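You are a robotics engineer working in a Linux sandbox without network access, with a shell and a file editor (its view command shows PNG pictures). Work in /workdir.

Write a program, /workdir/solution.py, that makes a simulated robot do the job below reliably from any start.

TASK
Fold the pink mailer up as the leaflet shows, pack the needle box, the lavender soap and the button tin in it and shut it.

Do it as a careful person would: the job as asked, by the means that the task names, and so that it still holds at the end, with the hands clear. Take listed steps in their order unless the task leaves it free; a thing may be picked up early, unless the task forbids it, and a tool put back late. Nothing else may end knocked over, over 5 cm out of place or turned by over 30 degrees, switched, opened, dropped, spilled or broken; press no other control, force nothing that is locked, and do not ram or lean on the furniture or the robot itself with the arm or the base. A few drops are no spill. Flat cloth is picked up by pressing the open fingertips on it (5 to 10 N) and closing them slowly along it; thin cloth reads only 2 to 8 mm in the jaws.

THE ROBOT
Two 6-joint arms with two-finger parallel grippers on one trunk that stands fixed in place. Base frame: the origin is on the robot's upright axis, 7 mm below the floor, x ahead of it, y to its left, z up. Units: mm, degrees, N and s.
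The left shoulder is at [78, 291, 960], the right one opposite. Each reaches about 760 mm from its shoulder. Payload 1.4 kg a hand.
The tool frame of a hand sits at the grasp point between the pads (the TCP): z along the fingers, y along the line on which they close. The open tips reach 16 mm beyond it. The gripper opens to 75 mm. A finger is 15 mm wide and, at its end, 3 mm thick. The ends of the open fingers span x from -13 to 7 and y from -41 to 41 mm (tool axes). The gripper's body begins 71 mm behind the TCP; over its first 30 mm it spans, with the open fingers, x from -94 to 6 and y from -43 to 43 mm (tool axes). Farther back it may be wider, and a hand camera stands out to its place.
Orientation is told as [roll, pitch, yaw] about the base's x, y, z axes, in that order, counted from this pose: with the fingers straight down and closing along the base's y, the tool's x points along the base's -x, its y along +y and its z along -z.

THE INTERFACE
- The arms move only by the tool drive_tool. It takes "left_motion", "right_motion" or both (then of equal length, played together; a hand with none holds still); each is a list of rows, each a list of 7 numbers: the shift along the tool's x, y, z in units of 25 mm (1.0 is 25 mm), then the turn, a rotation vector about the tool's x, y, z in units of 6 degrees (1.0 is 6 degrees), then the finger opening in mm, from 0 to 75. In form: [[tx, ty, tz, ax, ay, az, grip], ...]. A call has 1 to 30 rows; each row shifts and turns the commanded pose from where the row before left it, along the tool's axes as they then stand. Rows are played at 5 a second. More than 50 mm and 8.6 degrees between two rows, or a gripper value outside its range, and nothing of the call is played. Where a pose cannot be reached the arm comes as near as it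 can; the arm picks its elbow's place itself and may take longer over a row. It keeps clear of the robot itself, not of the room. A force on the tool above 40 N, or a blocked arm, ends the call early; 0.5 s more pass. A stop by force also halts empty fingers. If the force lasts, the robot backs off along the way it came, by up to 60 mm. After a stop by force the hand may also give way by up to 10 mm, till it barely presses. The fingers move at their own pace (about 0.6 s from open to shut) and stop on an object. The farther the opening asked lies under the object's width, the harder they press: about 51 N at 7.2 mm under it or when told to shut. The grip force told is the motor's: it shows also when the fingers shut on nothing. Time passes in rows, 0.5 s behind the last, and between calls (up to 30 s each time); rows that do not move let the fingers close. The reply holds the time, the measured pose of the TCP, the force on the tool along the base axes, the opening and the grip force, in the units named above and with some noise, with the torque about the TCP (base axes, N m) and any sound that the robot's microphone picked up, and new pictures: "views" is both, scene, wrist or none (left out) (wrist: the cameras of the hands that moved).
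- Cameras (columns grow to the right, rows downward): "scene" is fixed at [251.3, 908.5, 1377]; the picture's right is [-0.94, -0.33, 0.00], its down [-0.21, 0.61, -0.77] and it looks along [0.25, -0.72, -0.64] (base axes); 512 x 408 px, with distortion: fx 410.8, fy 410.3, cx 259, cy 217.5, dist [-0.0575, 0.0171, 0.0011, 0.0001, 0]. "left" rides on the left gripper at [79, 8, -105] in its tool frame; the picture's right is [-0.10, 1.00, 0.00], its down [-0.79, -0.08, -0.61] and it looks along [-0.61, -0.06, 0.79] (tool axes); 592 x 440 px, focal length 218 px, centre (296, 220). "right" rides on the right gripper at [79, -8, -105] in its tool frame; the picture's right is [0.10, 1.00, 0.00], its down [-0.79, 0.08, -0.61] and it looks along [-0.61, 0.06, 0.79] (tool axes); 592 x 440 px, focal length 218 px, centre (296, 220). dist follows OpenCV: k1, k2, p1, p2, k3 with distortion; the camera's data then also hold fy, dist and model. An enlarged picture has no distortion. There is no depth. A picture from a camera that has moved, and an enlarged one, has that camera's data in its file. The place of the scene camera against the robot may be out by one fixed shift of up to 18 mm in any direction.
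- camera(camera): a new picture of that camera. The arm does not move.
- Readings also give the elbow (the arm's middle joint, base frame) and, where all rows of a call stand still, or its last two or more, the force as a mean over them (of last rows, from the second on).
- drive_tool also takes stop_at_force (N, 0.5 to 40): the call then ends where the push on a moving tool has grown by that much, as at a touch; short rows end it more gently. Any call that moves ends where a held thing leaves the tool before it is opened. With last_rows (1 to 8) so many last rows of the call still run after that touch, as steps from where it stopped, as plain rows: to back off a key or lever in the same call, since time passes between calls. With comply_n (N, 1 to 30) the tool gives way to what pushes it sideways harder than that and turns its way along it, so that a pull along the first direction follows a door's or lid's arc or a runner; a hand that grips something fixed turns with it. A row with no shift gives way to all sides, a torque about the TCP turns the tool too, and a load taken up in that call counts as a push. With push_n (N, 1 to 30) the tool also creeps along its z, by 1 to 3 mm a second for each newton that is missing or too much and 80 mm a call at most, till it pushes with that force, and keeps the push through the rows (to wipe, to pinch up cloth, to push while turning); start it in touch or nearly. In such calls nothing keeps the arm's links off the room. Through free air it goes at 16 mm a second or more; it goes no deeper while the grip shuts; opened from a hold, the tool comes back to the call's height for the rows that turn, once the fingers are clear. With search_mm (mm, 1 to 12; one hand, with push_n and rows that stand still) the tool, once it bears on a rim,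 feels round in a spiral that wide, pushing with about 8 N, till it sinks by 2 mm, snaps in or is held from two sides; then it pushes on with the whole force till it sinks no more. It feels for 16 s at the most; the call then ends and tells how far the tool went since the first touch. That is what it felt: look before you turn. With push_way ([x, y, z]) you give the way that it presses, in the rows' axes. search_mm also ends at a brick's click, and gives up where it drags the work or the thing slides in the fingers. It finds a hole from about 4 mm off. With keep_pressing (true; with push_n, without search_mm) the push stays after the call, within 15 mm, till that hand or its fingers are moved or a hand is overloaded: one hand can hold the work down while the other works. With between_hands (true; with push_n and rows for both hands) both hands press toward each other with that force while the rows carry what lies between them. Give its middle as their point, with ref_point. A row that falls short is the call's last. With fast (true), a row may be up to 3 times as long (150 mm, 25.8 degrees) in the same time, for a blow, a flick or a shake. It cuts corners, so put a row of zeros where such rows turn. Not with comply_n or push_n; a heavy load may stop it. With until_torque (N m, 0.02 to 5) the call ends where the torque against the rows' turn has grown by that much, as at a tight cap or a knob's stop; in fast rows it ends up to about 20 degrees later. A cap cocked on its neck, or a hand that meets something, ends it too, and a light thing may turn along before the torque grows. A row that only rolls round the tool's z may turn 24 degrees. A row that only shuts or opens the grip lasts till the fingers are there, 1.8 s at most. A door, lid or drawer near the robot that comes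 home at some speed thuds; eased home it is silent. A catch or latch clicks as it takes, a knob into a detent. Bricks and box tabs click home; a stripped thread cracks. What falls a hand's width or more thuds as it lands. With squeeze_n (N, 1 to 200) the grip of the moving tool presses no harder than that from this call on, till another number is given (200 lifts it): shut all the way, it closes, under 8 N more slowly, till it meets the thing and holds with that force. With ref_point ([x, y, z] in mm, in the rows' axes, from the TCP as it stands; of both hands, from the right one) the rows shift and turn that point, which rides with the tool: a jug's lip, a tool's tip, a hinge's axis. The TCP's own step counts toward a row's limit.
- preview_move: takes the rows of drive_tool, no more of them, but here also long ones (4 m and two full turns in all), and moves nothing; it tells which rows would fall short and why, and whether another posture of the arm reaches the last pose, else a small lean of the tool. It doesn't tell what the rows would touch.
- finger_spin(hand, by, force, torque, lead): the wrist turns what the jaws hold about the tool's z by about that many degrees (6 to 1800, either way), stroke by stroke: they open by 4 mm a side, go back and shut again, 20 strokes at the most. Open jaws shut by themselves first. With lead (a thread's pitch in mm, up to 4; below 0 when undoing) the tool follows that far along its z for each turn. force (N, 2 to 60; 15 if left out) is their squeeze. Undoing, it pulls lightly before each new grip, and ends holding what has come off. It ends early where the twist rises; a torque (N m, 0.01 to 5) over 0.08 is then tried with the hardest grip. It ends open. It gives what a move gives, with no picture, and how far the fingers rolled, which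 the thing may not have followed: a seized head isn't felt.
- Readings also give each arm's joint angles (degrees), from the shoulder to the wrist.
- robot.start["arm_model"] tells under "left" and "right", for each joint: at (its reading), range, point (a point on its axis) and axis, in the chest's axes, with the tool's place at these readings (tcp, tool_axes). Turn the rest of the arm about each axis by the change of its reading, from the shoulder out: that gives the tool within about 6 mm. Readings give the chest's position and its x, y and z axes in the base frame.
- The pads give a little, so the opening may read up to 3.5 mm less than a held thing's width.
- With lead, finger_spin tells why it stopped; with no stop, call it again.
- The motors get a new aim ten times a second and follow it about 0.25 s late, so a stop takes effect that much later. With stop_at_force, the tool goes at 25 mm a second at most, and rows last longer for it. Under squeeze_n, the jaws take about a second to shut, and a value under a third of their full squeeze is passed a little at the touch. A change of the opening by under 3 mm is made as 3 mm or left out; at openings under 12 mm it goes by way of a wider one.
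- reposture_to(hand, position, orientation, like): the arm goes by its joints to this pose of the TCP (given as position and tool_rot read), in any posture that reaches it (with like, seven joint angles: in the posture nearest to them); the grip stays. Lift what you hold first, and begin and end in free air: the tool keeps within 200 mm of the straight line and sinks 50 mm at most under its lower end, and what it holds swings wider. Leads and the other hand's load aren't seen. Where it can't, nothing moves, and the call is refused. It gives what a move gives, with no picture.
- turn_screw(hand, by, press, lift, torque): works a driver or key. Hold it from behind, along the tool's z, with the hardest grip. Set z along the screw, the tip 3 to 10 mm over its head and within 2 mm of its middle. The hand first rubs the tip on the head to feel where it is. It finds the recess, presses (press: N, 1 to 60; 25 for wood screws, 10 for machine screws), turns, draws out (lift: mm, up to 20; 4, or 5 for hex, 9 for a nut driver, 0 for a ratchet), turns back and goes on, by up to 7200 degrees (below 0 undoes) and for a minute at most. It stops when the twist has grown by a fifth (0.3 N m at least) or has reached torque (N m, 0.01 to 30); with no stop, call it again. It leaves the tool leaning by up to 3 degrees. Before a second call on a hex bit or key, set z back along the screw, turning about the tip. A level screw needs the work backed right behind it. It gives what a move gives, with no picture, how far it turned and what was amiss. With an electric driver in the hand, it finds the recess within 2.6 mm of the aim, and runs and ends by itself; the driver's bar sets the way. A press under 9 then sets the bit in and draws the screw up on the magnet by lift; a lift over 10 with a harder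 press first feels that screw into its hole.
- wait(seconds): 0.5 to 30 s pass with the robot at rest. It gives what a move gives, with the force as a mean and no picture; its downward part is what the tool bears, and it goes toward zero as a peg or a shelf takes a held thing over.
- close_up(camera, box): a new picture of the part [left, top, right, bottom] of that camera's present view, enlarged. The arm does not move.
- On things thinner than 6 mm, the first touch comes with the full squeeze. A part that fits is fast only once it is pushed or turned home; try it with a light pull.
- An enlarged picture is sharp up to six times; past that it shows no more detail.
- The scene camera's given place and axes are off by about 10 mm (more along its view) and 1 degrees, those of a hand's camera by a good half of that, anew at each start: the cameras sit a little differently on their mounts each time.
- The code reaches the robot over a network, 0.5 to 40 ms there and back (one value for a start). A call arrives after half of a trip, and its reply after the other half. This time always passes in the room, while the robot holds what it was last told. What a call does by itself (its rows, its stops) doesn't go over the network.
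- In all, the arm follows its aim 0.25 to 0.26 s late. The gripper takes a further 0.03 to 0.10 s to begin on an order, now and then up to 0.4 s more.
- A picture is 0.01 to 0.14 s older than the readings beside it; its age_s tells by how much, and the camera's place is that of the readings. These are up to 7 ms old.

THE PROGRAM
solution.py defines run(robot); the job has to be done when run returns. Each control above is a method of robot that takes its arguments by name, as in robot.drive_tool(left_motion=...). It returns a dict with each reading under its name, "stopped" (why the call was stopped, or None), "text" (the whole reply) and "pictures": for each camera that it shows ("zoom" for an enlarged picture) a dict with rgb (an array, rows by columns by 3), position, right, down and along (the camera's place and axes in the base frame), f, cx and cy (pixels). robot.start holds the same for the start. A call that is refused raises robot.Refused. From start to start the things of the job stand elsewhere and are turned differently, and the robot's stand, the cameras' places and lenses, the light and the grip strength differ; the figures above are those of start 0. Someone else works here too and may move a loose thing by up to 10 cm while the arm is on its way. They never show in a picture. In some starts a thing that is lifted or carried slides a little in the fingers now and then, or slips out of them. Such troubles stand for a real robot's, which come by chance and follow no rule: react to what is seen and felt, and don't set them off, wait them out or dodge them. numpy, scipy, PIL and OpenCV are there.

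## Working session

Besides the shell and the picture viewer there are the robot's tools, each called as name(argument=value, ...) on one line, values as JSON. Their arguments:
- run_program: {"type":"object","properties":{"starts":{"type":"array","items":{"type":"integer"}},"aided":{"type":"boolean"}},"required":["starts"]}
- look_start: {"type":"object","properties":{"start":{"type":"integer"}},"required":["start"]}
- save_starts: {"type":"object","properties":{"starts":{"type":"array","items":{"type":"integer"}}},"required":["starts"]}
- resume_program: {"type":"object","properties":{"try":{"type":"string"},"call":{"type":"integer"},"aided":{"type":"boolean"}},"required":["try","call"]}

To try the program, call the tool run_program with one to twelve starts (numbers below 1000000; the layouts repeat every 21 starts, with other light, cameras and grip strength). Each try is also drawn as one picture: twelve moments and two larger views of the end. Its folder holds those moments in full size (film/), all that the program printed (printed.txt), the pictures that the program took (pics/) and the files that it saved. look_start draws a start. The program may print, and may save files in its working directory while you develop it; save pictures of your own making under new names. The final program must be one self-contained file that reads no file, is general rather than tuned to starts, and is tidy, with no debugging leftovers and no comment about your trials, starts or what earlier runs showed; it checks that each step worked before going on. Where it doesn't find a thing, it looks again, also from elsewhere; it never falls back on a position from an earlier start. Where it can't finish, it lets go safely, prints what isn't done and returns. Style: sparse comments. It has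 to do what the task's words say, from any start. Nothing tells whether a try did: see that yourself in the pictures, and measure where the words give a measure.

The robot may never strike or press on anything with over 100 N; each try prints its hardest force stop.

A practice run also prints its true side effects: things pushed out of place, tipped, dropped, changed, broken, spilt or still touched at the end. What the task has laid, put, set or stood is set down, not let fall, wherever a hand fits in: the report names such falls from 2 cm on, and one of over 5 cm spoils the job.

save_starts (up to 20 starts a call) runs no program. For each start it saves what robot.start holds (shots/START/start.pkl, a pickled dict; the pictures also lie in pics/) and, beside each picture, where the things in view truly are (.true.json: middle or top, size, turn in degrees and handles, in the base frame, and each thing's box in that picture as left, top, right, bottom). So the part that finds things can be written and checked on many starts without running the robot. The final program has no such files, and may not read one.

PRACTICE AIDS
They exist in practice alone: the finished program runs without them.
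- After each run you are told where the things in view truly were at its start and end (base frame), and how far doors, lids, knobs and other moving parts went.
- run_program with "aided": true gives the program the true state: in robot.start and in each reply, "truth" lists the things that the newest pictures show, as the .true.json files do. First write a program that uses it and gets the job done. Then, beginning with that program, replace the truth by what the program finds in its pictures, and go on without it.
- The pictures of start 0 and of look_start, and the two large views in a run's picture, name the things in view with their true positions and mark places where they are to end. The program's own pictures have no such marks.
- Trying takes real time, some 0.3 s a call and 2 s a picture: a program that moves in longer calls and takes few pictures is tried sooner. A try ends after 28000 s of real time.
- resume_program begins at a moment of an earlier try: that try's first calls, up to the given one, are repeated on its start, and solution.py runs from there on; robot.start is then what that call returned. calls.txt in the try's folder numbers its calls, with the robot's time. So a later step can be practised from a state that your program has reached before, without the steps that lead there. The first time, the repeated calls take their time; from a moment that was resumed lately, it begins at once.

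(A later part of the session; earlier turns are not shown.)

```bash
cd /workdir && python3 - <<'E'
exec(open('exp/ed.py').read())
f='src/70_job.py'
between(f,"    def roll_side(self, side):","    def find(self",'''    def open_side(self, side):
        """Unroll a side that has not caught, so that it clears the ears again."""
        arm, path = self.prepare(lambda mailer: ([unrolling(mailer, side)], far_pins(mailer, side)), SQUARE)
        self.guide(arm, path[1:])
        self.look(side_folds(side, (34, 22, 50)))

    def roll_side(self, side):
        def recipe(mailer):
            points = [straddling(mailer.folded(side_folds(side, values)), side, *more) for values, *more in (
                ((62, 12, 56), 12, 20, 41, 28), ((76, 12, 66), 18, 12, 43, 32), ((87, 12, 76), 20, 0, 45, 36),
                ((87, 12, 112), 20, 0, 45, 38), ((87, 14, 130), 36, 0, 50, 38), ((87, 20, 130), 50, 0, 56, 38))]
            first = dict(points[0], at=points[0]['at'] + mailer.way(75 * side, 0, -8), shape=mailer, push=0 * Z, touch=[])
            return ([[first, *points, palming(mailer.folded(side_folds(side, (90, 60, 120))), side, 20)]],
                    far_pins(mailer, side) if second else clasps(mailer, 'front', -side))

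        second = self.mailer['outer', -side] > 75
        arm, path = self.prepare(recipe, vec(420, 40, -88), 24)
        self.rig.move(arm, *path[1:5], squeeze_n=10)
        self.note(arm, '.hook')  # DEBUG
        clicks, descent = self.rig.clicks, [*path[5:-1], dict(path[-1], push=-11 * Z)]
        for wall, grip in ('back', 13), ('front', 16), ('back', 13), ('front', 16):
            if not second:
                self.mailer = path[4]['shape'].folded({'front': 85, 'back': self.mailer['back'] if descent else 85})
                self.change_hold(clasps(self.mailer, wall, -side))
                self.note(self.holder, '.' + wall)  # DEBUG
            while descent:
                self.rig.move(arm, descent.pop(0), squeeze_n=6)
                self.note(arm, '.down')  # DEBUG
                if arm.tip[2] > arm.aim[0][2] + 17:
                    raise Trouble('an inner wall is caught on an ear')
            if not second:
                self.rig.move(self.holder, dict(at=self.holder.tip + 3 * Z, push=0 * Z, rows=3))
            self.rig.move(arm, dict(push=-24 * Z, spot=PALM_EDGE, rows=4), dict(rows=4), squeeze_n=30)
            self.rig.move(arm, dict(grip=grip, rows=7))
            self.note(arm, f'.g{grip}')  # DEBUG
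            if self.rig.clicks >= clicks + 2:
                break
            self.rig.move(arm, dict(push=-11 * Z, grip=0, rows=5), squeeze_n=8)
        self.rig.move(arm, dict(grip=24, rows=8))
        self.rig.move(arm, dict(push=0 * Z, rows=3), dict(at=arm.aim[0] + 80 * Z, spot=0 * Z, step=15))
        self.look({**side_folds(side, [90] * 5), 'front': 88, 'back': 88})

''')
sub(f,"""reach=34)],
                    pins(mailer, [(-side * u, -5) for u in (50, 25)], 18))""","""reach=34)],
                    far_pins(mailer, side))""")
sub(f,"""def side_folds(""","""def far_pins(mailer, side):
    return pins(mailer, [(-side * u, -5) for u in (50, 65, 25)], 18)


def side_folds(""")
sub(f,"""            if not self.rolled(side):
                yield self.raise_side if""","""            if not self.rolled(side):
                if mailer['top', side] + mailer['inner', side] > 95:
                    yield self.open_side, side
                yield self.raise_side if""")
f='src/55_strokes.py'
sub(f,"def straddling(",'''def unrolling(shape, side):
    """A stroke in which the upright fingers pass out between the ears and take a side's inner wall along."""
    def point(u, w, force, touch=side_panels(side)[:3]):
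        return dict(at=shape.at(side * u, 0, w), shape=shape, push=shape.way(side * force, 0), touch=touch, step=12,
                    wish=lambda tools: (angle_to(tools[..., 2], -Z) / 12) ** 2 + (tools[..., 0] @ shape.way(3, 0)) ** 2)

    return [point(40, 70, 0, ()), point(112, 70, 1), point(155, 48, 2), point(228, 25, 2), point(228, 25, 0), point(150, 150, 0)]


def straddling(''')
E
./build.sh; cat > /tmp/t.py <<'E'
exec(open('/workdir/exp/sim.py').read())
verbose()
H=fake_job('088_start0/380');H.open_side(1);H.roll_side(1)
E
OMP_NUM_THREADS=1 python3 /tmp/t.py; ./mk.sh 088_start0/380 'H.open_side(1);H.roll_side(1)'
```

```text
plan 8 right       [-65.   -5.    1.4] z [-0.   0.2 -1. ] x [ 0.  -1.  -0.2] [ -2.  32. 115.  23.  -2.  12.] -1
      [40. -0. 70.] z [-0.3  0.2 -0.9] x [-0.  -1.  -0.2] [53. 66. 38. 56. -2. 67.] -1
      [112.   0.  70.] z [-0.1  0.1 -1. ] x [-0.  -1.  -0.1] [51. 58. 52. 61. -3. 64.] -1
      [155.   0.  48.] z [ 0.  0. -1.] x [ 0. -1.  0.] [47. 60. 52. 68.  0. 61.] -1
      [228.   0.  25.] z [ 0.  0. -1.] x [ 0. -1.  0.] [43. 46. 84. 50.  0. 56.] -1
      [228.   0.  25.] z [ 0.  0. -1.] x [ 0. -1.  0.] [43. 46. 84. 50.  0. 56.] -1
      [150.   0. 150.] z [-0.1  0.1 -1. ] x [-0.  -1.  -0.1] [49. 45. 56. 69. -3. 62.] -1
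plan 12 right       [-95.  -18.2  43.6] z [ 0.   0.1 -1. ] x [-0.  -1.  -0.1] [  3.  29. 108.  38.  -1.  16.] 24
      [202.6  15.   65.6] z [-0.8  0.3 -0.5] x [-0.3 -0.9 -0.2] [ 36.  30. 144. -54.  15.  70.] 70
      [127.6  15.   73.6] z [-0.8  0.4 -0.5] x [-0.4 -0.9 -0.2] [ 46.  35. 131. -47.   1.  75.] 70
      [101.5  19.   73.9] z [-0.6  0.5 -0.6] x [-0.4 -0.9 -0.3] [ 52.  34. 117. -23. -11.  73.] 67
      [79.5 23.  68.9] z [-0.5  0.6 -0.7] x [-0.3 -0.8 -0.5] [ 56.  39. 101.  -4. -22.  72.] 56
      [82.2 25.  55.2] z [-0.1  0.6 -0.8] x [-0.1 -0.8 -0.6] [ 60.  57.  62.  42. -36.  70.] 41
      [85.1 25.  39.2] z [-0.1  0.6 -0.8] x [-0.1 -0.8 -0.6] [ 60.  56.  67.  36. -36.  70.] 34
      [84.8 25.  28. ] z [-0.2  0.6 -0.7] x [-0.2 -0.8 -0.6] [ 59.  50.  84.  16. -33.  71.] 34
      [95.  25.9 12.4] z [-0.   0.6 -0.8] x [-0.  -0.8 -0.6] [ 60.  65.  55.  48. -36.  70.] 0
```

resume_program(try="088_start0", call=380, aided=true)

```text
start 0: the program ran to its end; ended at 1119 s after 74 calls; force stops 0; side effects: none; picture: runs/091_start0/film.png
truly, at the start (base frame, mm): pink mailer middle [424.0, 273.0, 748.0], turned -23.0 degrees; needle box middle [448.0, -164.0, 763.0], turned -107.0 degrees; pink mailer inside top [425.0, 276.0, 750.0], turned -23.0 degrees; lavender soap middle [536.0, -198.0, 763.0], turned -116.0 degrees; button tin middle [359.0, -130.0, 763.0], turned -111.0 degrees; pink mailer left front ear middle [278.0, 235.0, 748.0], turned to -0.0 degrees (shut 90.0, open 0.0); pink mailer front wall middle [388.0, 187.0, 748.0], turned to 0.0 degrees (shut 90.0, open 0.0); pink mailer left outer wall middle [299.0, 325.0, 748.0], turned to -0.0 degrees (shut 90.0, open 0.0); pink mailer left wall top middle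 [263.0, 341.0, 748.0], turned to 0.0 degrees (shut 90.0, open 0.0); pink mailer left inner wall middle [227.0, 356.0, 748.0], turned to 0.0 degrees (shut 90.0, open 0.0); pink mailer right front ear middle [499.0, 142.0, 748.0], turned to -0.0 degrees (shut 90.0, open 0.0); pink mailer left back ear middle [349.0, 404.0, 748.0], turned to 0.0 degrees (shut 90.0, open 0.0); pink mailer back wall middle [460.0, 359.0, 748.0], turned to -0.0 degrees (shut 90.0, open 0.0); pink mailer right outer wall middle [548.0, 220.0, 748.0], turned to -0.0 degrees (shut 90.0, open 0.0); pink mailer right wall top middle [585.0, 205.0, 748.0], turned to 0.0 degrees (shut 90.0, open 0.0); narrow cream board middle [448.0, -164.0, 751.0], turned -111.0 degrees
truly, at the end (base frame, mm): pink mailer middle [395.0, 223.0, 748.0], turned -103.0 degrees; needle box middle [448.0, -164.0, 763.0], turned -107.0 degrees; pink mailer inside top [399.0, 222.0, 750.0], turned -103.0 degrees; lavender soap middle [536.0, -198.0, 763.0], turned -116.0 degrees; button tin middle [359.0, -130.0, 763.0], turned -111.0 degrees; pink mailer right inner wall middle [356.0, 55.0, 804.0], turned to 46.6 degrees (shut 90.0, open 0.0); pink mailer right lid wing middle [488.0, 84.0, 850.0], turned to 1.1 degrees (shut 90.0, open 0.0); pink mailer left front ear middle [383.0, 327.0, 786.0], turned to 81.2 degrees (shut 90.0, open 0.0); pink mailer front wall middle [336.0, 237.0, 784.0], turned to 84.0 degrees (shut 90.0, open 0.0); pink mailer right back ear middle [415.0, 117.0, 789.0], turned to 81.2 degrees (shut 90.0, open 0.0); pink mailer left back ear middle [459.0, 309.0, 789.0], turned to 81.6 degrees (shut 90.0, open 0.0); pink mailer right wall top middle [356.0, 55.0, 765.0], turned to 35.7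 degrees (shut 90.0, open 0.0); pink mailer right front ear middle [338.0, 135.0, 786.0], turned to 81.7 degrees (shut 90.0, open 0.0); pink mailer right outer wall middle [365.0, 92.0, 756.0], turned to 11.6 degrees (shut 90.0, open 0.0); pink mailer lid middle [515.0, 195.0, 849.0], turned to -38.0 degrees (shut 90.0, open 0.0); pink mailer back wall middle [461.0, 208.0, 783.0], turned to 72.9 degrees (shut 90.0, open 0.0)
truly, parts that move: pink mailer left front ear turns from 90 (shut) to 0 (open) degrees: -0 at the start, -0 to 90.9 on the way, 81.2 at the end; pink mailer front wall turns from 90 (shut) to 0 (open) degrees: 0 at the start, 0 to 92.4 on the way, 84 at the end; pink mailer left outer wall turns from 90 (shut) to 0 (open) degrees: -0 at the start, -0 to 0.2 on the way, 0 at the end; pink mailer left wall top turns from 90 (shut) to 0 (open) degrees: 0 at the start, 0 to 0.7 on the way, 0.6 at the end; pink mailer left inner wall turns from 90 (shut) to 0 (open) degrees: 0 at the start, 0 to 0.5 on the way, 0.5 at the end; pink mailer right front ear turns from 90 (shut) to 0 (open) degrees: -0 at the start, -0 to 91.4 on the way, 81.7 at the end; pink mailer left back ear turns from 90 (shut) to 0 (open) degrees: 0 at the start, 0 to 90.8 on the way, 81.6 at the end; pink mailer back wall turns from 90 (shut) to 0 (open) degrees: -0 at the start, -0 to 92.4 on the way, 72.9 at the end
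== 454 [395, 223, 748] y-103 front=84 back=73 fe-=81 fe+=82 be+=81
DONE
```

```bash
cd /workdir && cat runs/091_start0/log.txt
```

```text
plan 8 right 387 g0.49 r 119,-1,68 e 7,-1,-2 F -8,3,-0  [399, 221, 748] y-104 front=84 back=73 fe-=81 be-=82 fe+=82 be+=81 o+=20 t+=37 i+=71
389 g0.31 r 159,-5,50 e 4,-5,2 F 1,-2,3  o+=-0 t+=32 i+=67
391 g0.30 r 230,-4,24 e 2,-4,-1 F -5,2,-1  t+=14 i+=7
393 g0.30 r 229,-3,26 e 1,-3,1 F -6,3,-1  
395 g0.30 r 149,2,152 e -1,2,2 F 8,-4,-2  i+=31
== 401 lid=-38 o+=12 t+=28
plan 12 right 408 .hook r 87,21,42 e 5,-4,-13 F 6,-2,1 w41.2 [397, 225, 748] y-106 front=92 back=72 fe-=88 o+=1 t+=36 i+=47
411 .back l -99,14,40 e -4,-4,-4 F -1,2,12 w2.5 [398, 225, 748] y-104 fe-=81 be-=91 o+=4
413 .down r 107,20,21 e 22,-5,-18 F -7,1,-2 w34.2 back=92
415 .down r 102,20,16 e 17,-5,-12 F -6,-1,-1 w34.2 o+=1
417 .down r 100,25,8 e 5,-1,-4 F 5,3,10 w19.9 fe+=90 be+=78
421 .g13 r 93,26,7 e -2,-0,-5 F 0,1,21 w13.1 [398, 222, 748] y-104 fe+=89 be+=90 o+=11
425 .front l -96,-26,46 e -1,-8,2 F 1,-4,14 w2.5 [398, 223, 748] y-104 fe-=89 be-=82
429 .g16 r 89,26,9 e -6,0,-4 F -0,0,22 w16.1 [398, 223, 749] y-104 back=76
433 .back l -98,17,42 e -3,-1,-1 F 0,2,13 w2.5 [397, 223, 748] y-104 back=82 fe-=81 be-=91
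437 .g13 r 91,25,8 e -4,-1,-4 F 1,-1,21 w13.1 
441 .front l -96,-28,47 e -1,-10,3 F -1,-2,15 w2.5 fe-=89 be-=82 fe+=90
445 .g16 r 90,26,7 e -5,0,-5 F -4,1,20 w16.1 [396, 223, 749] y-104 back=76 be+=91
== 454 [395, 223, 748] y-103 front=84 back=73 fe-=81 fe+=82 be+=81
DONE
```

```bash
cd /workdir; sed -i 's/if arm.tip\[2\] > arm.aim\[0\]\[2\] + 17:/if abs(arm.tip[2] - arm.aim[0][2]) > 16:/; s/an inner wall is caught on an ear/an inner wall does not go down/' src/70_job.py; ./build.sh; cat > exp/looks.py <<'E'
exec(open('/workdir/exp/off.py').read())
_start=pickle.load(open('/workdir/shots/0/start.pkl','rb'))
def looks(*runs):
    return [f[len('/workdir/runs/'):-4] for r in runs for f in sorted(glob.glob(f'/workdir/runs/{r}*/look*.pkl'))]
def load_look(name):
    d,n=name.split('/look');r=_R();r.start=_start;rig=Rig(r);H=thaw(rig,load_state(rig,f'/workdir/runs/{d}/{int(n)}.state'))
    L=pickle.load(open(f'/workdir/runs/{name}.pkl','rb'));V=load_views(rig,f'/workdir/runs/{name}.views')
    prev=[k for k in(int(os.path.basename(f)[:-6]) for f in glob.glob(f'/workdir/runs/{d}/[0-9]*.state')) if k<int(n)]
    L['last']=pickle.load(open(f'/workdir/runs/{d}/{max(prev)}.state','rb'))['more']['m'] if prev else L['guess']
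    return H,V,L
def crop(v,m,im,pad=12):
    tu,sh=m.placements();P=v.project(sh[EDGE_PANEL]+np.einsum('nij,nj->ni',tu[EDGE_PANEL],EDGE_POINT))
    (a,b),(c,d)=np.clip([P.min(0)-pad,P.max(0)+pad],0,v.size).astype(int);return im[b:d,a:c]
def fit_to(im,w,h):
    s=min(w/im.shape[1],h/im.shape[0]);return cv2.resize(im,None,fx=s,fy=s,interpolation=cv2.INTER_CUBIC)
E
cat > /tmp/t.py <<'E'
exec(open('/workdir/exp/looks.py').read())
print(len(looks('083','085','088','091')))
ims=[]
for n in 194,354,582:
    H,V,L=load_look(f'088_start5/look{n:04d}');m=Mailer(L['true'])
    print([v.rgb.shape for v in V],[v.f for v in V])
    ims+=[fit_to(crop(v,m,v.rgb[...,::-1]),500,400) for v in V]
grid(ims,3)
E
python3 /tmp/t.py
```

```text
317
[(440, 592, 3), (440, 592, 3), (410, 512, 3)] [array([217.9, 217.9]), array([217.9, 217.9]), array([1430.5, 1430.5])]
[(440, 592, 3), (440, 592, 3), (410, 512, 3)] [array([217.9, 217.9]), array([217.9, 217.9]), array([1528.6, 1528.6])]
[(440, 592, 3), (440, 592, 3), (410, 512, 3)] [array([217.9, 217.9]), array([217.9, 217.9]), array([1427., 1427.])]
```

View /workdir/v/a.png

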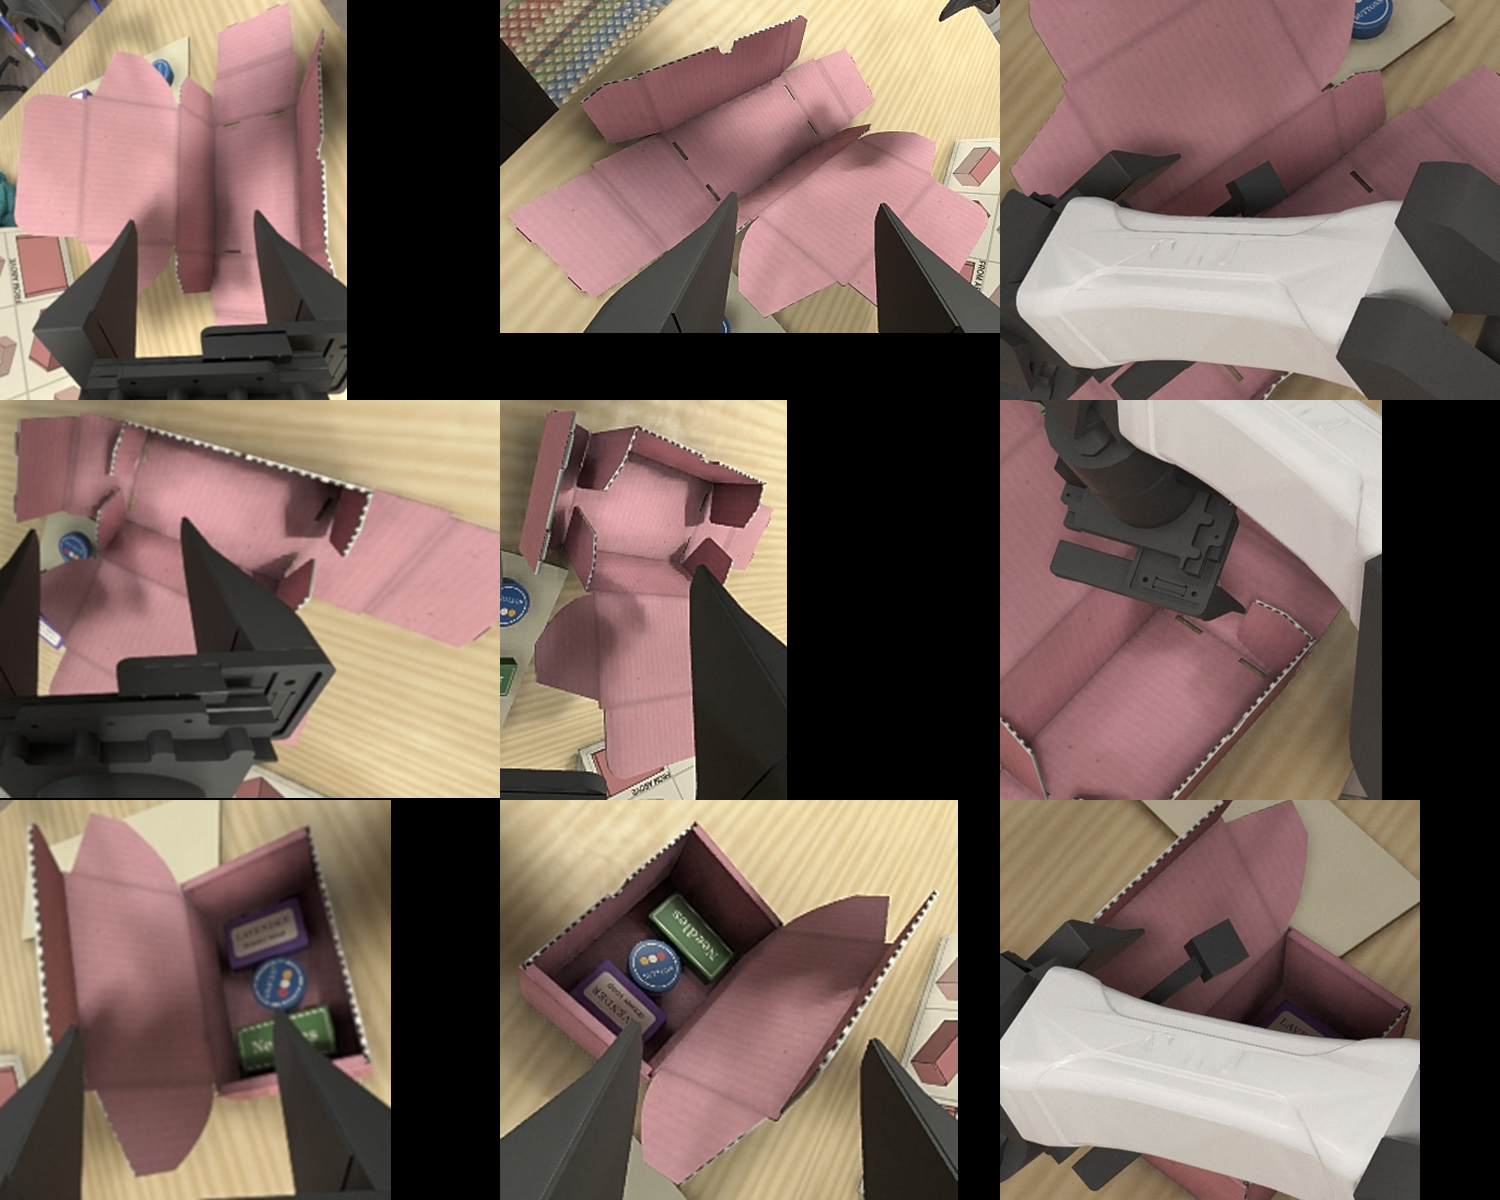

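```bash
cd /workdir && cat > /tmp/t.py <<'E'
exec(open('/workdir/exp/looks.py').read())
ims=[]
for n,k in ('088_start5/look0354',1),('088_start0/look0380',1),('088_start5/look0676',1):
    H,V,L=load_look(n);m=Mailer(L['true']);v=V[k]
    g=np.clip((v.tones[...,0]+.2)*320,0,255).astype(np.uint8)
    a=fit_to(crop(v,m,v.rgb[...,::-1]),500,480);ims.append((a,fit_to(crop(v,m,g),500,480)))
grid([i[0] for i in ims]+[i[1] for i in ims],3)
E
python3 /tmp/t.py
```

```text
(no output)
```

View /workdir/v/a.png

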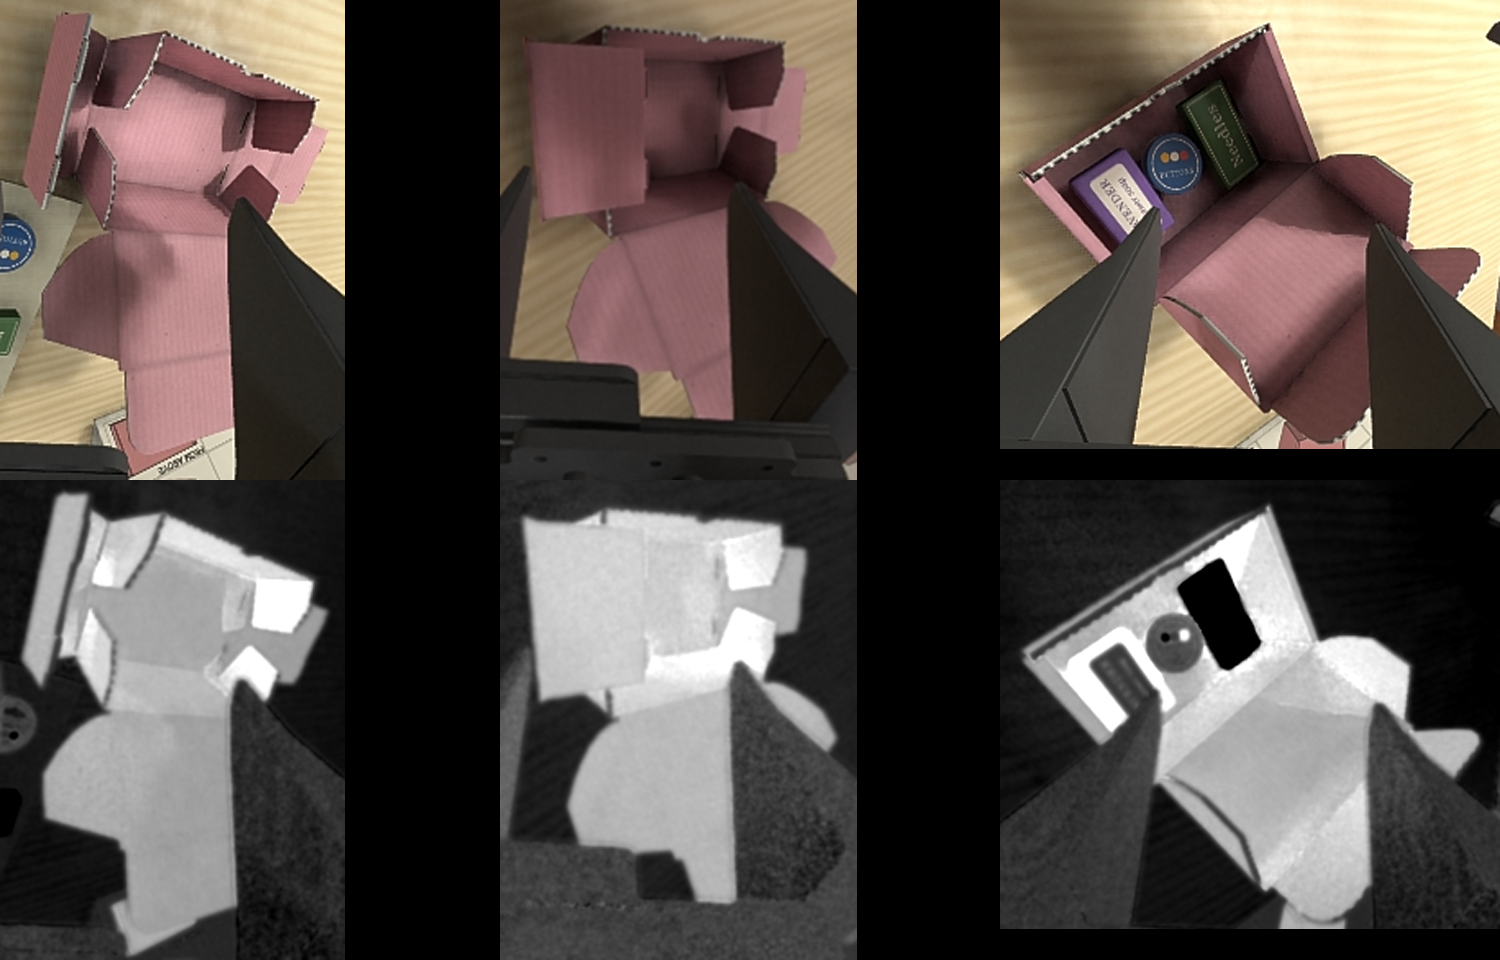

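```bash
cd /workdir && mkdir -p bak/091 && cp src/* bak/091/ && cp /tmp/l.py /tmp/l091.py && python3 - <<'E'
exec(open('exp/ed.py').read())
f='src/30_model.py'
between(f,"    def placements(self):","    def on(self",'''    def placements(self):
        return placements(*self.state)

''')
between(f,"    def cast(self","    def distance(self",'''    def cast(self, eye, rays):
        """How far along each ray the card is first met (inf where it is missed)."""
        turns, shifts = self.placements()
        start, way = (eye - shifts)[:, None] @ turns, rays @ turns
        far = -start[..., 2] / (way[..., 2] + 1e-12)
        u, v = (np.clip((start[..., i] + way[..., i] * far) * 2 + 700.5, 0, 1399).astype(int) for i in (0, 1))
        return np.where((far > 0) & (CHART[v, u] == np.arange(len(NAMES))[:, None]), far, np.inf).min(0)

''')
sub(f,"""                      np.float32)

""",'''                      np.float32)
EDGE_CUT = CHART[tuple(((EDGE_POINT + 1.2 * EDGE_OUTWARD) * 2 + 700.5).astype(int).T[1::-1])] == 255


@functools.lru_cache(64)
def placements(x, y, z, yaw, roll, *angles):
    """For each panel, the turn and the shift that take it from the flat blank to its place."""
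    turns = [turn(Z * yaw) @ turn(X * roll)]
    shifts = [vec(x, y, z) + HALF_DEPTH * (turns[0][:, 1] - heading(yaw + 90))]
    for name, angle in zip(CREASES, angles):
        parent, pivot, axis, _ = PANELS[name]
        i, fold = NAMES.index(parent), turn(axis * angle)
        turns.append(turns[i] @ fold)
        shifts.append(shifts[i] + turns[i] @ (pivot - fold @ pivot))
    return np.array(turns), np.array(shifts)

''')
f='src/40_vision.py'
between(f,"def match_edges(","def edge_errors",'''def match_edges(view, mailer, reach):
    """Pair the rims of the panels with places up to reach mm away where the pink ends.

    Returns the pairs' panels, flat points, pixels and normals, and the panels of all rims that should show.
    """
    turns, shifts = (each[EDGE_PANEL] for each in mailer.placements())
    points = shifts + np.einsum('nij,nj->ni', turns, EDGE_POINT)
    outward, face, sight = np.einsum('nij,nj->ni', turns, EDGE_OUTWARD), turns[:, :, 2], view.eye - points
    near, depth = np.sign((sight * face).sum(1, keepdims=True)), -sight @ view.axes[:, 2]
    pixels, scale = view.project(points + face * near * CARD / 2), view.f[0] / np.maximum(depth, 1)
    normal = near * np.cross(np.cross(face, outward), sight) @ view.axes[:, :2]
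    normal /= np.linalg.norm(normal, axis=1, keepdims=True) + 1e-9
    use = np.nonzero((depth > 30) & view.clear(pixels))[0]
    use = use[mailer.cast(view.eye, view.rays(pixels[use])) > depth[use] - 4]
    beside = pixels[use] + normal[use] * np.maximum(4 * scale[use, None], 3)
    cut_shows = EDGE_CUT & (CARD * scale * (sight * outward).sum(1) > depth)
    use = use[cut_shows[use] | np.isinf(mailer.cast(view.eye, view.rays(beside)))]
    if not len(use):
        return use, np.zeros((0, 3)), np.zeros((0, 2)), np.zeros((0, 2)), use
    span = np.clip(reach * scale[use], 2, 70)
    steps = np.arange(-int(span.max()) - 3, int(span.max()) + 4)
    line = pixels[use, None] + normal[use, None] * steps[:, None]
    tones = view.sample(line)
    pink = tones[..., 0]
    fall = pink[:, :-2] - pink[:, 2:]
    before, here, after = fall[:, :-2], fall[:, 1:-1], fall[:, 2:]
    edge = ((here > 0.07) & (here >= before) & (here > after) & is_pink(tones)[:, :-4] & view.clear(line)[:, 4:]
            & (np.minimum(pink[:, 3:-1], pink[:, 4:]) < 0.22) & (tones[:, 4:, 2] > tones[:, :-4, 2] - 0.6))
    away = np.where(edge, abs(steps[2:-2]), np.inf)
    good = away.min(1) <= span
    best, hit = (good, away.argmin(1)[good]), use[good]
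    offset = steps[best[1] + 2] + (after - before)[best] / (2 * (2 * here - before - after)[best])
    return (EDGE_PANEL[hit], EDGE_POINT[hit] + Z * near[hit] * CARD / 2, pixels[hit] + normal[hit] * offset[:, None],
            normal[hit], EDGE_PANEL[use])


''')
E
./build.sh; cat > /tmp/t.py <<'E'
exec(open('/workdir/exp/looks.py').read())
A=[];B=[]
for n in looks('083','085','088')[::4]:
    H,V,L=load_look(n);m=Mailer(L['true'])
    if any(t.packed for t in H.things): continue
    for v in V:
        px=np.dstack(np.meshgrid(np.arange(0,v.size[0],4),np.arange(0,v.size[1],4)));ins=np.isfinite(m.cast(v.eye,v.rays(px.reshape(-1,2)))).reshape(px.shape[:2]);c=v.clear(px)
        t=v.sample(px);A.append(t[ndimage.binary_erosion(ins,iterations=3)&c]);B.append(t[ndimage.binary_dilation(ins,iterations=10)&~ndimage.binary_dilation(ins,iterations=3)&c])
A=np.vstack(A);B=np.vstack(B);np.set_printoptions(precision=2)
for a in A,B: print(np.percentile(a,[.2,1,2,5,50,95,99,99.8],axis=0).T)
t0=time.time()
for i in range(20): m.state[0]+=.01;[match_edges(v,m,4) for v in V]
print((time.time()-t0)/20)
E
OMP_NUM_THREADS=1 python3 /tmp/t.py
```

```text
[[-0.08  0.14  0.27  0.29  0.36  0.44  0.52  0.62]
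 [ 0.14  0.16  0.17  0.2   0.33  0.47  0.55  0.63]
 [ 3.92  4.29  4.45  4.64  5.13  5.43  5.53  5.56]]
[[-0.58 -0.21 -0.19 -0.18 -0.11  0.05  0.33  0.49]
 [-0.45 -0.03  0.06  0.15  0.4   0.54  0.62  0.84]
 [ 2.96  3.35  3.61  4.13  5.14  5.49  5.55  5.56]]
0.0038599610328674317
```

```bash
cd /workdir && python3 - <<'E'
exec(open('exp/ed.py').read())
f='src/40_vision.py'
sub(f,"(tones[..., 0] > 0.18) & (tones[..., 0] < 0.75) & (tones[..., 1] < 0.7) & (tones[..., 2] > 4.3)","(abs(tones[..., 0] - 0.47) < 0.28) & (abs(tones[..., 1] - 0.35) < 0.35) & (tones[..., 2] > 3.8)")
sub(f,"    def clear(self, pixels):",'''    @functools.cached_property
    def votes(self):
        """For each pixel, whether it speaks for the mailer (1), against it (-1) or neither."""
        pink, warm, bright = np.moveaxis(self.tones, 2, 0)
        plain = (abs(pink + 0.1) < 0.2) & (warm > -0.1) & (bright > 4.2)
        return (is_pink(self.tones).astype(np.float32) - plain) * (self.robot == 0)

    def clear(self, pixels):''')
between(f,"def track(views",None,'''# ---------------------------------------------------------------- following the mailer

def cover(views, mailer):
    """The mm2 of pink that a state of the mailer accounts for in some pictures, less those that it wrongly hides."""
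    turns, shifts = mailer.placements()
    outlines = [shift + panel[3] @ axes[:, :2].T for panel, axes, shift in zip(PANELS.values(), turns, shifts)]
    corners, ends = np.vstack(outlines), np.cumsum([len(outline) for outline in outlines[:-1]])
    score = -300 * max(mailer.table - 2 - corners[:, 2].min(), 0)
    for view in views:
        mask = np.zeros(view.votes.shape, np.uint8)
        for outline in np.split(np.clip(view.project(corners) * 8, -3e4, 3e4).astype(np.int32), ends):
            cv2.fillPoly(mask, [outline], 1, shift=3)
        score += (cv2.mean(view.votes, mask)[0] * cv2.countNonZero(mask)
                  * (np.linalg.norm(view.eye - mailer.at(0, 0, 50)) / view.f[0]) ** 2)
    return score


def rims(views, mailer):
    """For each panel, how many points of its rim are found in some pictures, and how many are missed."""
    matches = [match_edges(view, mailer, 3) for view in views]
    found, due = (sum(np.bincount(match[i], minlength=len(NAMES)) for match in matches) for i in (0, 4))
    return found, due - found


def agreement(views, mailer):
    found, missed = rims(views, mailer)
    return cover(views, mailer) + 25 * found.sum() - 15 * missed.sum()


def slid(views, mailer):
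    """The mailer in the nearby pose in which it covers the most pink."""
    for step in 40, 20, 10, 5:
        moves = np.vstack([0 * Z, np.eye(3), -np.eye(3)]) * [step, step, step / 3]
        while best := np.argmax([cover(views, mailer.moved(*mailer.pose + move)) - 30 * step * move.any() for move in moves]):
            mailer = mailer.moved(*mailer.pose + moves[best])
    return mailer


def swung(views, mailer, crease):
    """The mailer with one crease at the angle that agrees best with some pictures."""
    changes = [change for change in range(-180, 181, 5) if -60 < mailer[crease] + change < 135 or not change]
    shapes = [mailer.folded({crease: mailer[crease] + change}) for change in changes]
    return shapes[np.argmax([agreement(views, shape) - 40 * abs(change) ** 0.5 for shape, change in zip(shapes, changes)])]


def fitted(views, mailer, spread):
    """The mailer fitted to the rims in some pictures, given how far each crease may be off."""
    size, slips = len(mailer.state), np.ones((len(views), 6))

    def errors(values):
        for i, slip in enumerate(values[size:].reshape(-1, 6)):
            if (slip != slips[i]).any():
                slips[i] = slip
                views[i].place(slip)
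        return np.concatenate([[], *[edge_errors(view, placements(*values[:size]), match) for view, match in zip(views, matches)]])

    values = prior = np.r_[mailer.state, np.zeros(slips.size)]
    spread, matches = np.r_[10, 10, 0, 5, 0, spread, ([1.3] * 3 + [0.3] * 3) * len(views)], []
    errors(values)
    for reach in 14, 9, 6, 4, 3:
        matches = [match_edges(view, Mailer(values[:size]), reach) for view in views]
        values = improve(errors, values, prior, spread, max(reach / 5, 0.8))[0]
    return Mailer(values[:size])


def follow(views, mailer, expected):
    """The mailer's state in some pictures, taken after a step that should have set some creases to new angles."""
    fits = []
    for shape in [mailer.folded(expected), mailer][:1 + bool(expected)]:
        shape = slid(views, shape)
        for doubted in [], expected, CREASES:
            found, missed = rims(views, shape)
            for crease in doubted:
                if doubted is expected or missed[NAMES.index(crease)] > 2 + found[NAMES.index(crease)] / 2:
                    shape = swung(views, shape, crease)
            shape = fitted(views, shape, [7 if crease in expected else 3 if abs(shape[crease]) > 4 else 0.7 for crease in CREASES])
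        fits.append((agreement(views, shape) - 100 * len(fits), shape, *map(sum, rims(views, shape))))
    _, shape, found, missed = max(fits, key=lambda fit: fit[0])
    return shape, found / (found + missed + 10)

''')
sub(f,"    return ((view.project(points) - found) * normal).sum(1)","    return ((view.project(points) - found) * normal).sum(1) * min(1, 500 / view.f[0])")
sub(f,"""[edge_errors(view, placements, match) * min(1, 400 / view.f[0])
                                            for view, match in zip(views, matches)])""","[edge_errors(view, placements, match) for view, match in zip(views, matches)])")
E
./build.sh; cat > exp/tr.py <<'E'
exec(open('/workdir/exp/looks.py').read())
import multiprocessing
def prior_of(L):
    m=Mailer(L['guess']);last=Mailer(L['last'])
    return m.folded({c:last[c] for c in L['expected']})
def diffs(m,t,lim=4):
    d=m.pose-t.pose;o=[f'xy{d[:2].round()}']*int(np.hypot(*d[:2])>5)+[f'yaw{d[2]:.1f}']*int(abs(d[2])>2)
    return o+[f'{short(c)}={m[c]:.0f}({t[c]:.0f})' for c in CREASES if abs(m[c]-t[c])>lim]
def one(n):
    H,V,L=load_look(n);t0=time.time();m,q=follow(V,prior_of(L),L['expected']);return n,m.state,L['true'],q,time.time()-t0
if __name__=='__main__':
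    with multiprocessing.get_context('fork').Pool(2) as P: R=P.map(one,looks(*sys.argv[2:]),2)
    pickle.dump(R,open('/tmp/R.pkl','wb'))
    for n,m,t,q,dt in R:
        d=diffs(Mailer(m),Mailer(t),float(sys.argv[1]))
        if d or q<.6: print(n.replace('start','').replace('look',''),f'q{q:.2f}',*d)
    D=np.array([r[1]-r[2] for r in R]);print('med',np.median(abs(D),0),'\n95',np.percentile(abs(D),95,axis=0),'q',np.percentile([r[3] for r in R],[0,5,50])*100,'s',np.mean([r[4] for r in R]))
E
time OMP_NUM_THREADS=1 python3 exp/tr.py 4 088_start5 088_start0
```

```text
088_5/0124 q0.78 fe+=6(0)
088_5/0194 q0.85 be-=0(-4)
088_5/0378 q0.87 lid=-32(-36) fe+=83(90) be+=82(90) t+=36(91)
088_5/0392 q0.81 fe+=75(90) be+=75(90) i+=23(88)
088_5/0410 q0.71 tuck=4(-1) be+=78(90) i+=18(88)
088_5/0427 q0.79 tuck=4(-1) fe-=83(90) be-=82(90) t-=48(92) i-=65(88) fe+=85(90) be+=79(90)
088_5/0460 q0.71 fe-=83(90) fe+=84(90) be+=84(90)
088_5/0489 q0.75 fe-=102(90) be-=84(90) fe+=84(90) be+=85(90)
088_5/0507 q0.75 tuck=4(-1) fe-=83(90) be-=84(90) fe+=84(90) be+=84(90)
088_5/0521 q0.67 fe-=84(90) be-=85(90) fe+=106(90) be+=49(90)
088_5/0546 q0.59 fe-=84(90) o-=85(90)
088_5/0563 q0.79 tuck=9(-1) fe-=84(90) fe+=84(90) be+=84(90)
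088_5/0582 q0.81 fe-=69(90) be-=65(90) fe+=84(90) be+=85(90)
088_5/0601 q0.76 be-=80(90) fe+=84(90) be+=85(90)
088_5/0617 q0.73 fe+=84(90) be+=85(90)
088_5/0628 q0.78 be-=84(90)
088_5/0648 q0.82 fe-=84(90) be-=83(90) fe+=80(90) be+=79(90)
088_5/0659 q0.83 fe-=84(90) be-=84(90) fe+=83(90)
088_5/0676 q0.82 fe-=85(90) be-=84(90) be+=81(90)
088_5/0696 q0.79 fe-=84(90) be-=74(90) w-=92(97) fe+=84(90)
088_5/0730 q0.86 lid=81(91) tuck=94(89) fe-=84(90) be-=85(90)
088_0/0380 q0.74 fe+=56(82) be+=76(81) t+=16(38) i+=96(74)
088_0/0411 q0.85 fe+=83(91) be+=83(89) t+=18(34) i+=91(74)
088_0/0443 q0.84 be+=88(104) t+=53(35) i+=57(74)
088_0/0475 q0.84 back=72(88) be+=99(104) t+=26(36) i+=86(74)
med [1.1 0.6 0.  0.4 0.  0.3 1.1 1.2 0.2 1.2 0.8 0.2 0.6 0.3 0.1 1.3 1.6 0.3 0.9 0.6 0.3] 
95 [ 2.5  2.3  0.   0.9  0.   1.6  2.8  3.8  4.9  6.7  8.   1.1  2.7  2.3  1.2 11.4 12.7  2.   2.8 17.2 18.6] q [59.1 70.7 84.1] s 1.9037766765665125
real	0m52.294s
user	1m42.983s
sys	0m0.210s
```

```bash
cd /workdir && python3 - <<'E'
exec(open('exp/ed.py').read())
f='src/40_vision.py'
between(f,"def rims(views","def agreement",'''def rims(views, mailer):
    """For each panel, how many points of its rim are found in some pictures, and how many are missed."""
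    found, missed = np.zeros((2, len(NAMES)))
    for view in views:
        panels, _, pixels, _, due = match_edges(view, mailer, 3)
        spacing = 4 * view.f[0] / np.linalg.norm(view.eye - mailer.centre)
        np.add.at(found, panels, 1 / np.maximum(1 - distance.cdist(pixels, pixels) / spacing, 0).sum(1))
        missed += np.bincount(due, minlength=len(NAMES)) - np.bincount(panels, minlength=len(NAMES))
    return found, missed


''')
between(f,"def follow(views",None,'''def follow(views, mailer, expected):
    """The mailer's state in some pictures, taken after a step that should have set some creases to new angles."""
    fits = []
    for shape in [mailer.folded(expected), mailer][:1 + bool(expected)]:
        spread = {crease: 7 if crease in expected else 3 if abs(shape[crease]) > 4 else 0.7 for crease in CREASES}
        for side in -1, 1:
            spread['top', side] = min(spread['top', side], 1)
            spread.update(dict.fromkeys(side_panels(side) * shape.rolled(side), 0))
        shape = slid(views, shape)
        for doubted in [], expected, CREASES:
            found, missed = rims(views, shape)
            for crease in (crease for crease in doubted if spread[crease] and 'top' not in crease):
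                if doubted is expected or missed[NAMES.index(crease)] > 2 + found[NAMES.index(crease)] / 2:
                    shape = swung(views, shape, crease)
            shape = fitted(views, shape, list(spread.values()))
        fits.append((agreement(views, shape) - 100 * len(fits), shape, *map(sum, rims(views, shape))))
    _, shape, found, missed = max(fits, key=lambda fit: fit[0])
    return shape, found / (found + missed + 10)

''')
sub('src/55_strokes.py','''def side_panels(side):
    return [(name, side) for name in ('outer', 'top', 'inner', 'front ear', 'back ear')]


''','')
f='src/30_model.py'
sub(f,'''def edge_samples(''','''def side_panels(side):
    return [(name, side) for name in ('outer', 'top', 'inner', 'front ear', 'back ear')]


def edge_samples(''')
sub(f,"    def rolled(self, angle):","""    def rolled(self, side):
        return bool(self['outer', side] > 80 and self['top', side] + self['inner', side] > 165)

    def tipped(self, angle):""")
f='src/70_job.py'
between(f,"    def rolled(self, side):","    def to_do","")
s=open(f).read().replace("mailer.rolled(angle)","mailer.tipped(angle)").replace("self.rolled(","mailer.rolled(");open(f,'w').write(s)
E
./build.sh; time OMP_NUM_THREADS=1 python3 exp/tr.py 4 088_start5 088_start0
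```

```text
088_5/0124 q0.77 fe+=5(0)
088_5/0194 q0.87 be-=-0(-4)
088_5/0378 q0.81 lid=-31(-36) fe+=97(90) t+=3(91) i+=40(88)
088_5/0392 q0.75 tuck=-16(-1)
088_5/0427 q0.67 tuck=4(-1) fe-=107(90) be-=82(90) t-=5(92) i-=32(88)
088_5/0507 q0.67 tuck=4(-1)
088_5/0521 q0.59 lid=-41(-36) tuck=-51(-1)
088_5/0546 q0.50
088_5/0563 q0.72 tuck=9(-1)
088_5/0601 q0.68 lid=-38(-33)
088_5/0730 q0.78 lid=80(91) tuck=93(89)
088_0/0380 q0.51 fe+=52(82) be+=27(81) o+=75(52) t+=5(38) i+=101(74)
088_0/0411 q0.79 fe+=83(91) be+=84(89)
088_0/0443 q0.75 fe+=99(87) be+=98(104)
088_0/0475 q0.79 back=72(88) be+=99(104)
med [1.1 0.8 0.  0.4 0.  0.3 1.  1.  0.2 0.4 0.3 0.2 0.2 0.2 0.2 0.4 0.3 0.4 0.3 0.3 0.3] 
95 [2.5 2.5 0.  1.  0.  1.7 3.  4.9 6.8 2.6 2.7 1.2 1.1 1.  1.  7.3 5.  1.4 2.5 2.6 3.4] q [50.1 61.3 79. ] s 1.6760595198030825
real	0m46.897s
user	1m30.789s
sys	0m0.184s
```

```bash
cd /workdir && cat > exp/trv.py <<'E'
__name__='x';exec(open('/workdir/exp/tr.py').read())
def draw(v,m,w=500,h=380):
    tu,sh=m.placements();P=sh[EDGE_PANEL]+np.einsum('nij,nj->ni',tu[EDGE_PANEL],EDGE_POINT);vis=m.cast(v.eye,P-v.eye)>.985;P=v.project(P)
    (a,b),(c,d)=np.clip([P.min(0)-25,P.max(0)+25],0,v.size).astype(int);im=v.rgb[...,::-1].copy();im[v.robot>0]//=2;im=im[b:d,a:c];s=min(w/im.shape[1],h/im.shape[0]);im=fit_to(im,w,h)
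    for Q,col in(P[vis],(255,0,0)),(match_edges(v,m,3)[2],(0,255,0)):
        for p in np.clip((Q-(a,b)+.5)*s,-9,2000).astype(int): cv2.circle(im,tuple(p.tolist()),1,col,-1)
    return im
ims=[]
for n in sys.argv[1:]:
    n=n.replace('_','_start').replace('/','/look');H,V,L=load_look(n);m,q=follow(V,prior_of(L),L['expected']);t=Mailer(L['true'])
    for x in fitted(V,t,[1]*16),m: x=fitted(V,x,[.1]*16);print(n,round(cover(V,x)),[round(sum(r)) for r in rims(V,x)],diffs(x,t))
    ims+=[draw(v,m) for v in V]
grid(ims,3)
E
OMP_NUM_THREADS=1 python3 exp/trv.py 088_5/0378 088_5/0521 088_5/0730
```

```text
088_start5/look0378 129741 [447, 95] []
088_start5/look0378 129977 [446, 92] ['lid=-31(-36)', 'fe+=97(90)', 't+=3(91)', 'i+=40(88)']
088_start5/look0521 67312 [329, 252] []
088_start5/look0521 67152 [322, 215] ['lid=-41(-36)', 'tuck=-51(-1)']
088_start5/look0730 54474 [369, 86] []
088_start5/look0730 54428 [368, 87] ['lid=80(91)', 'tuck=93(89)']
```

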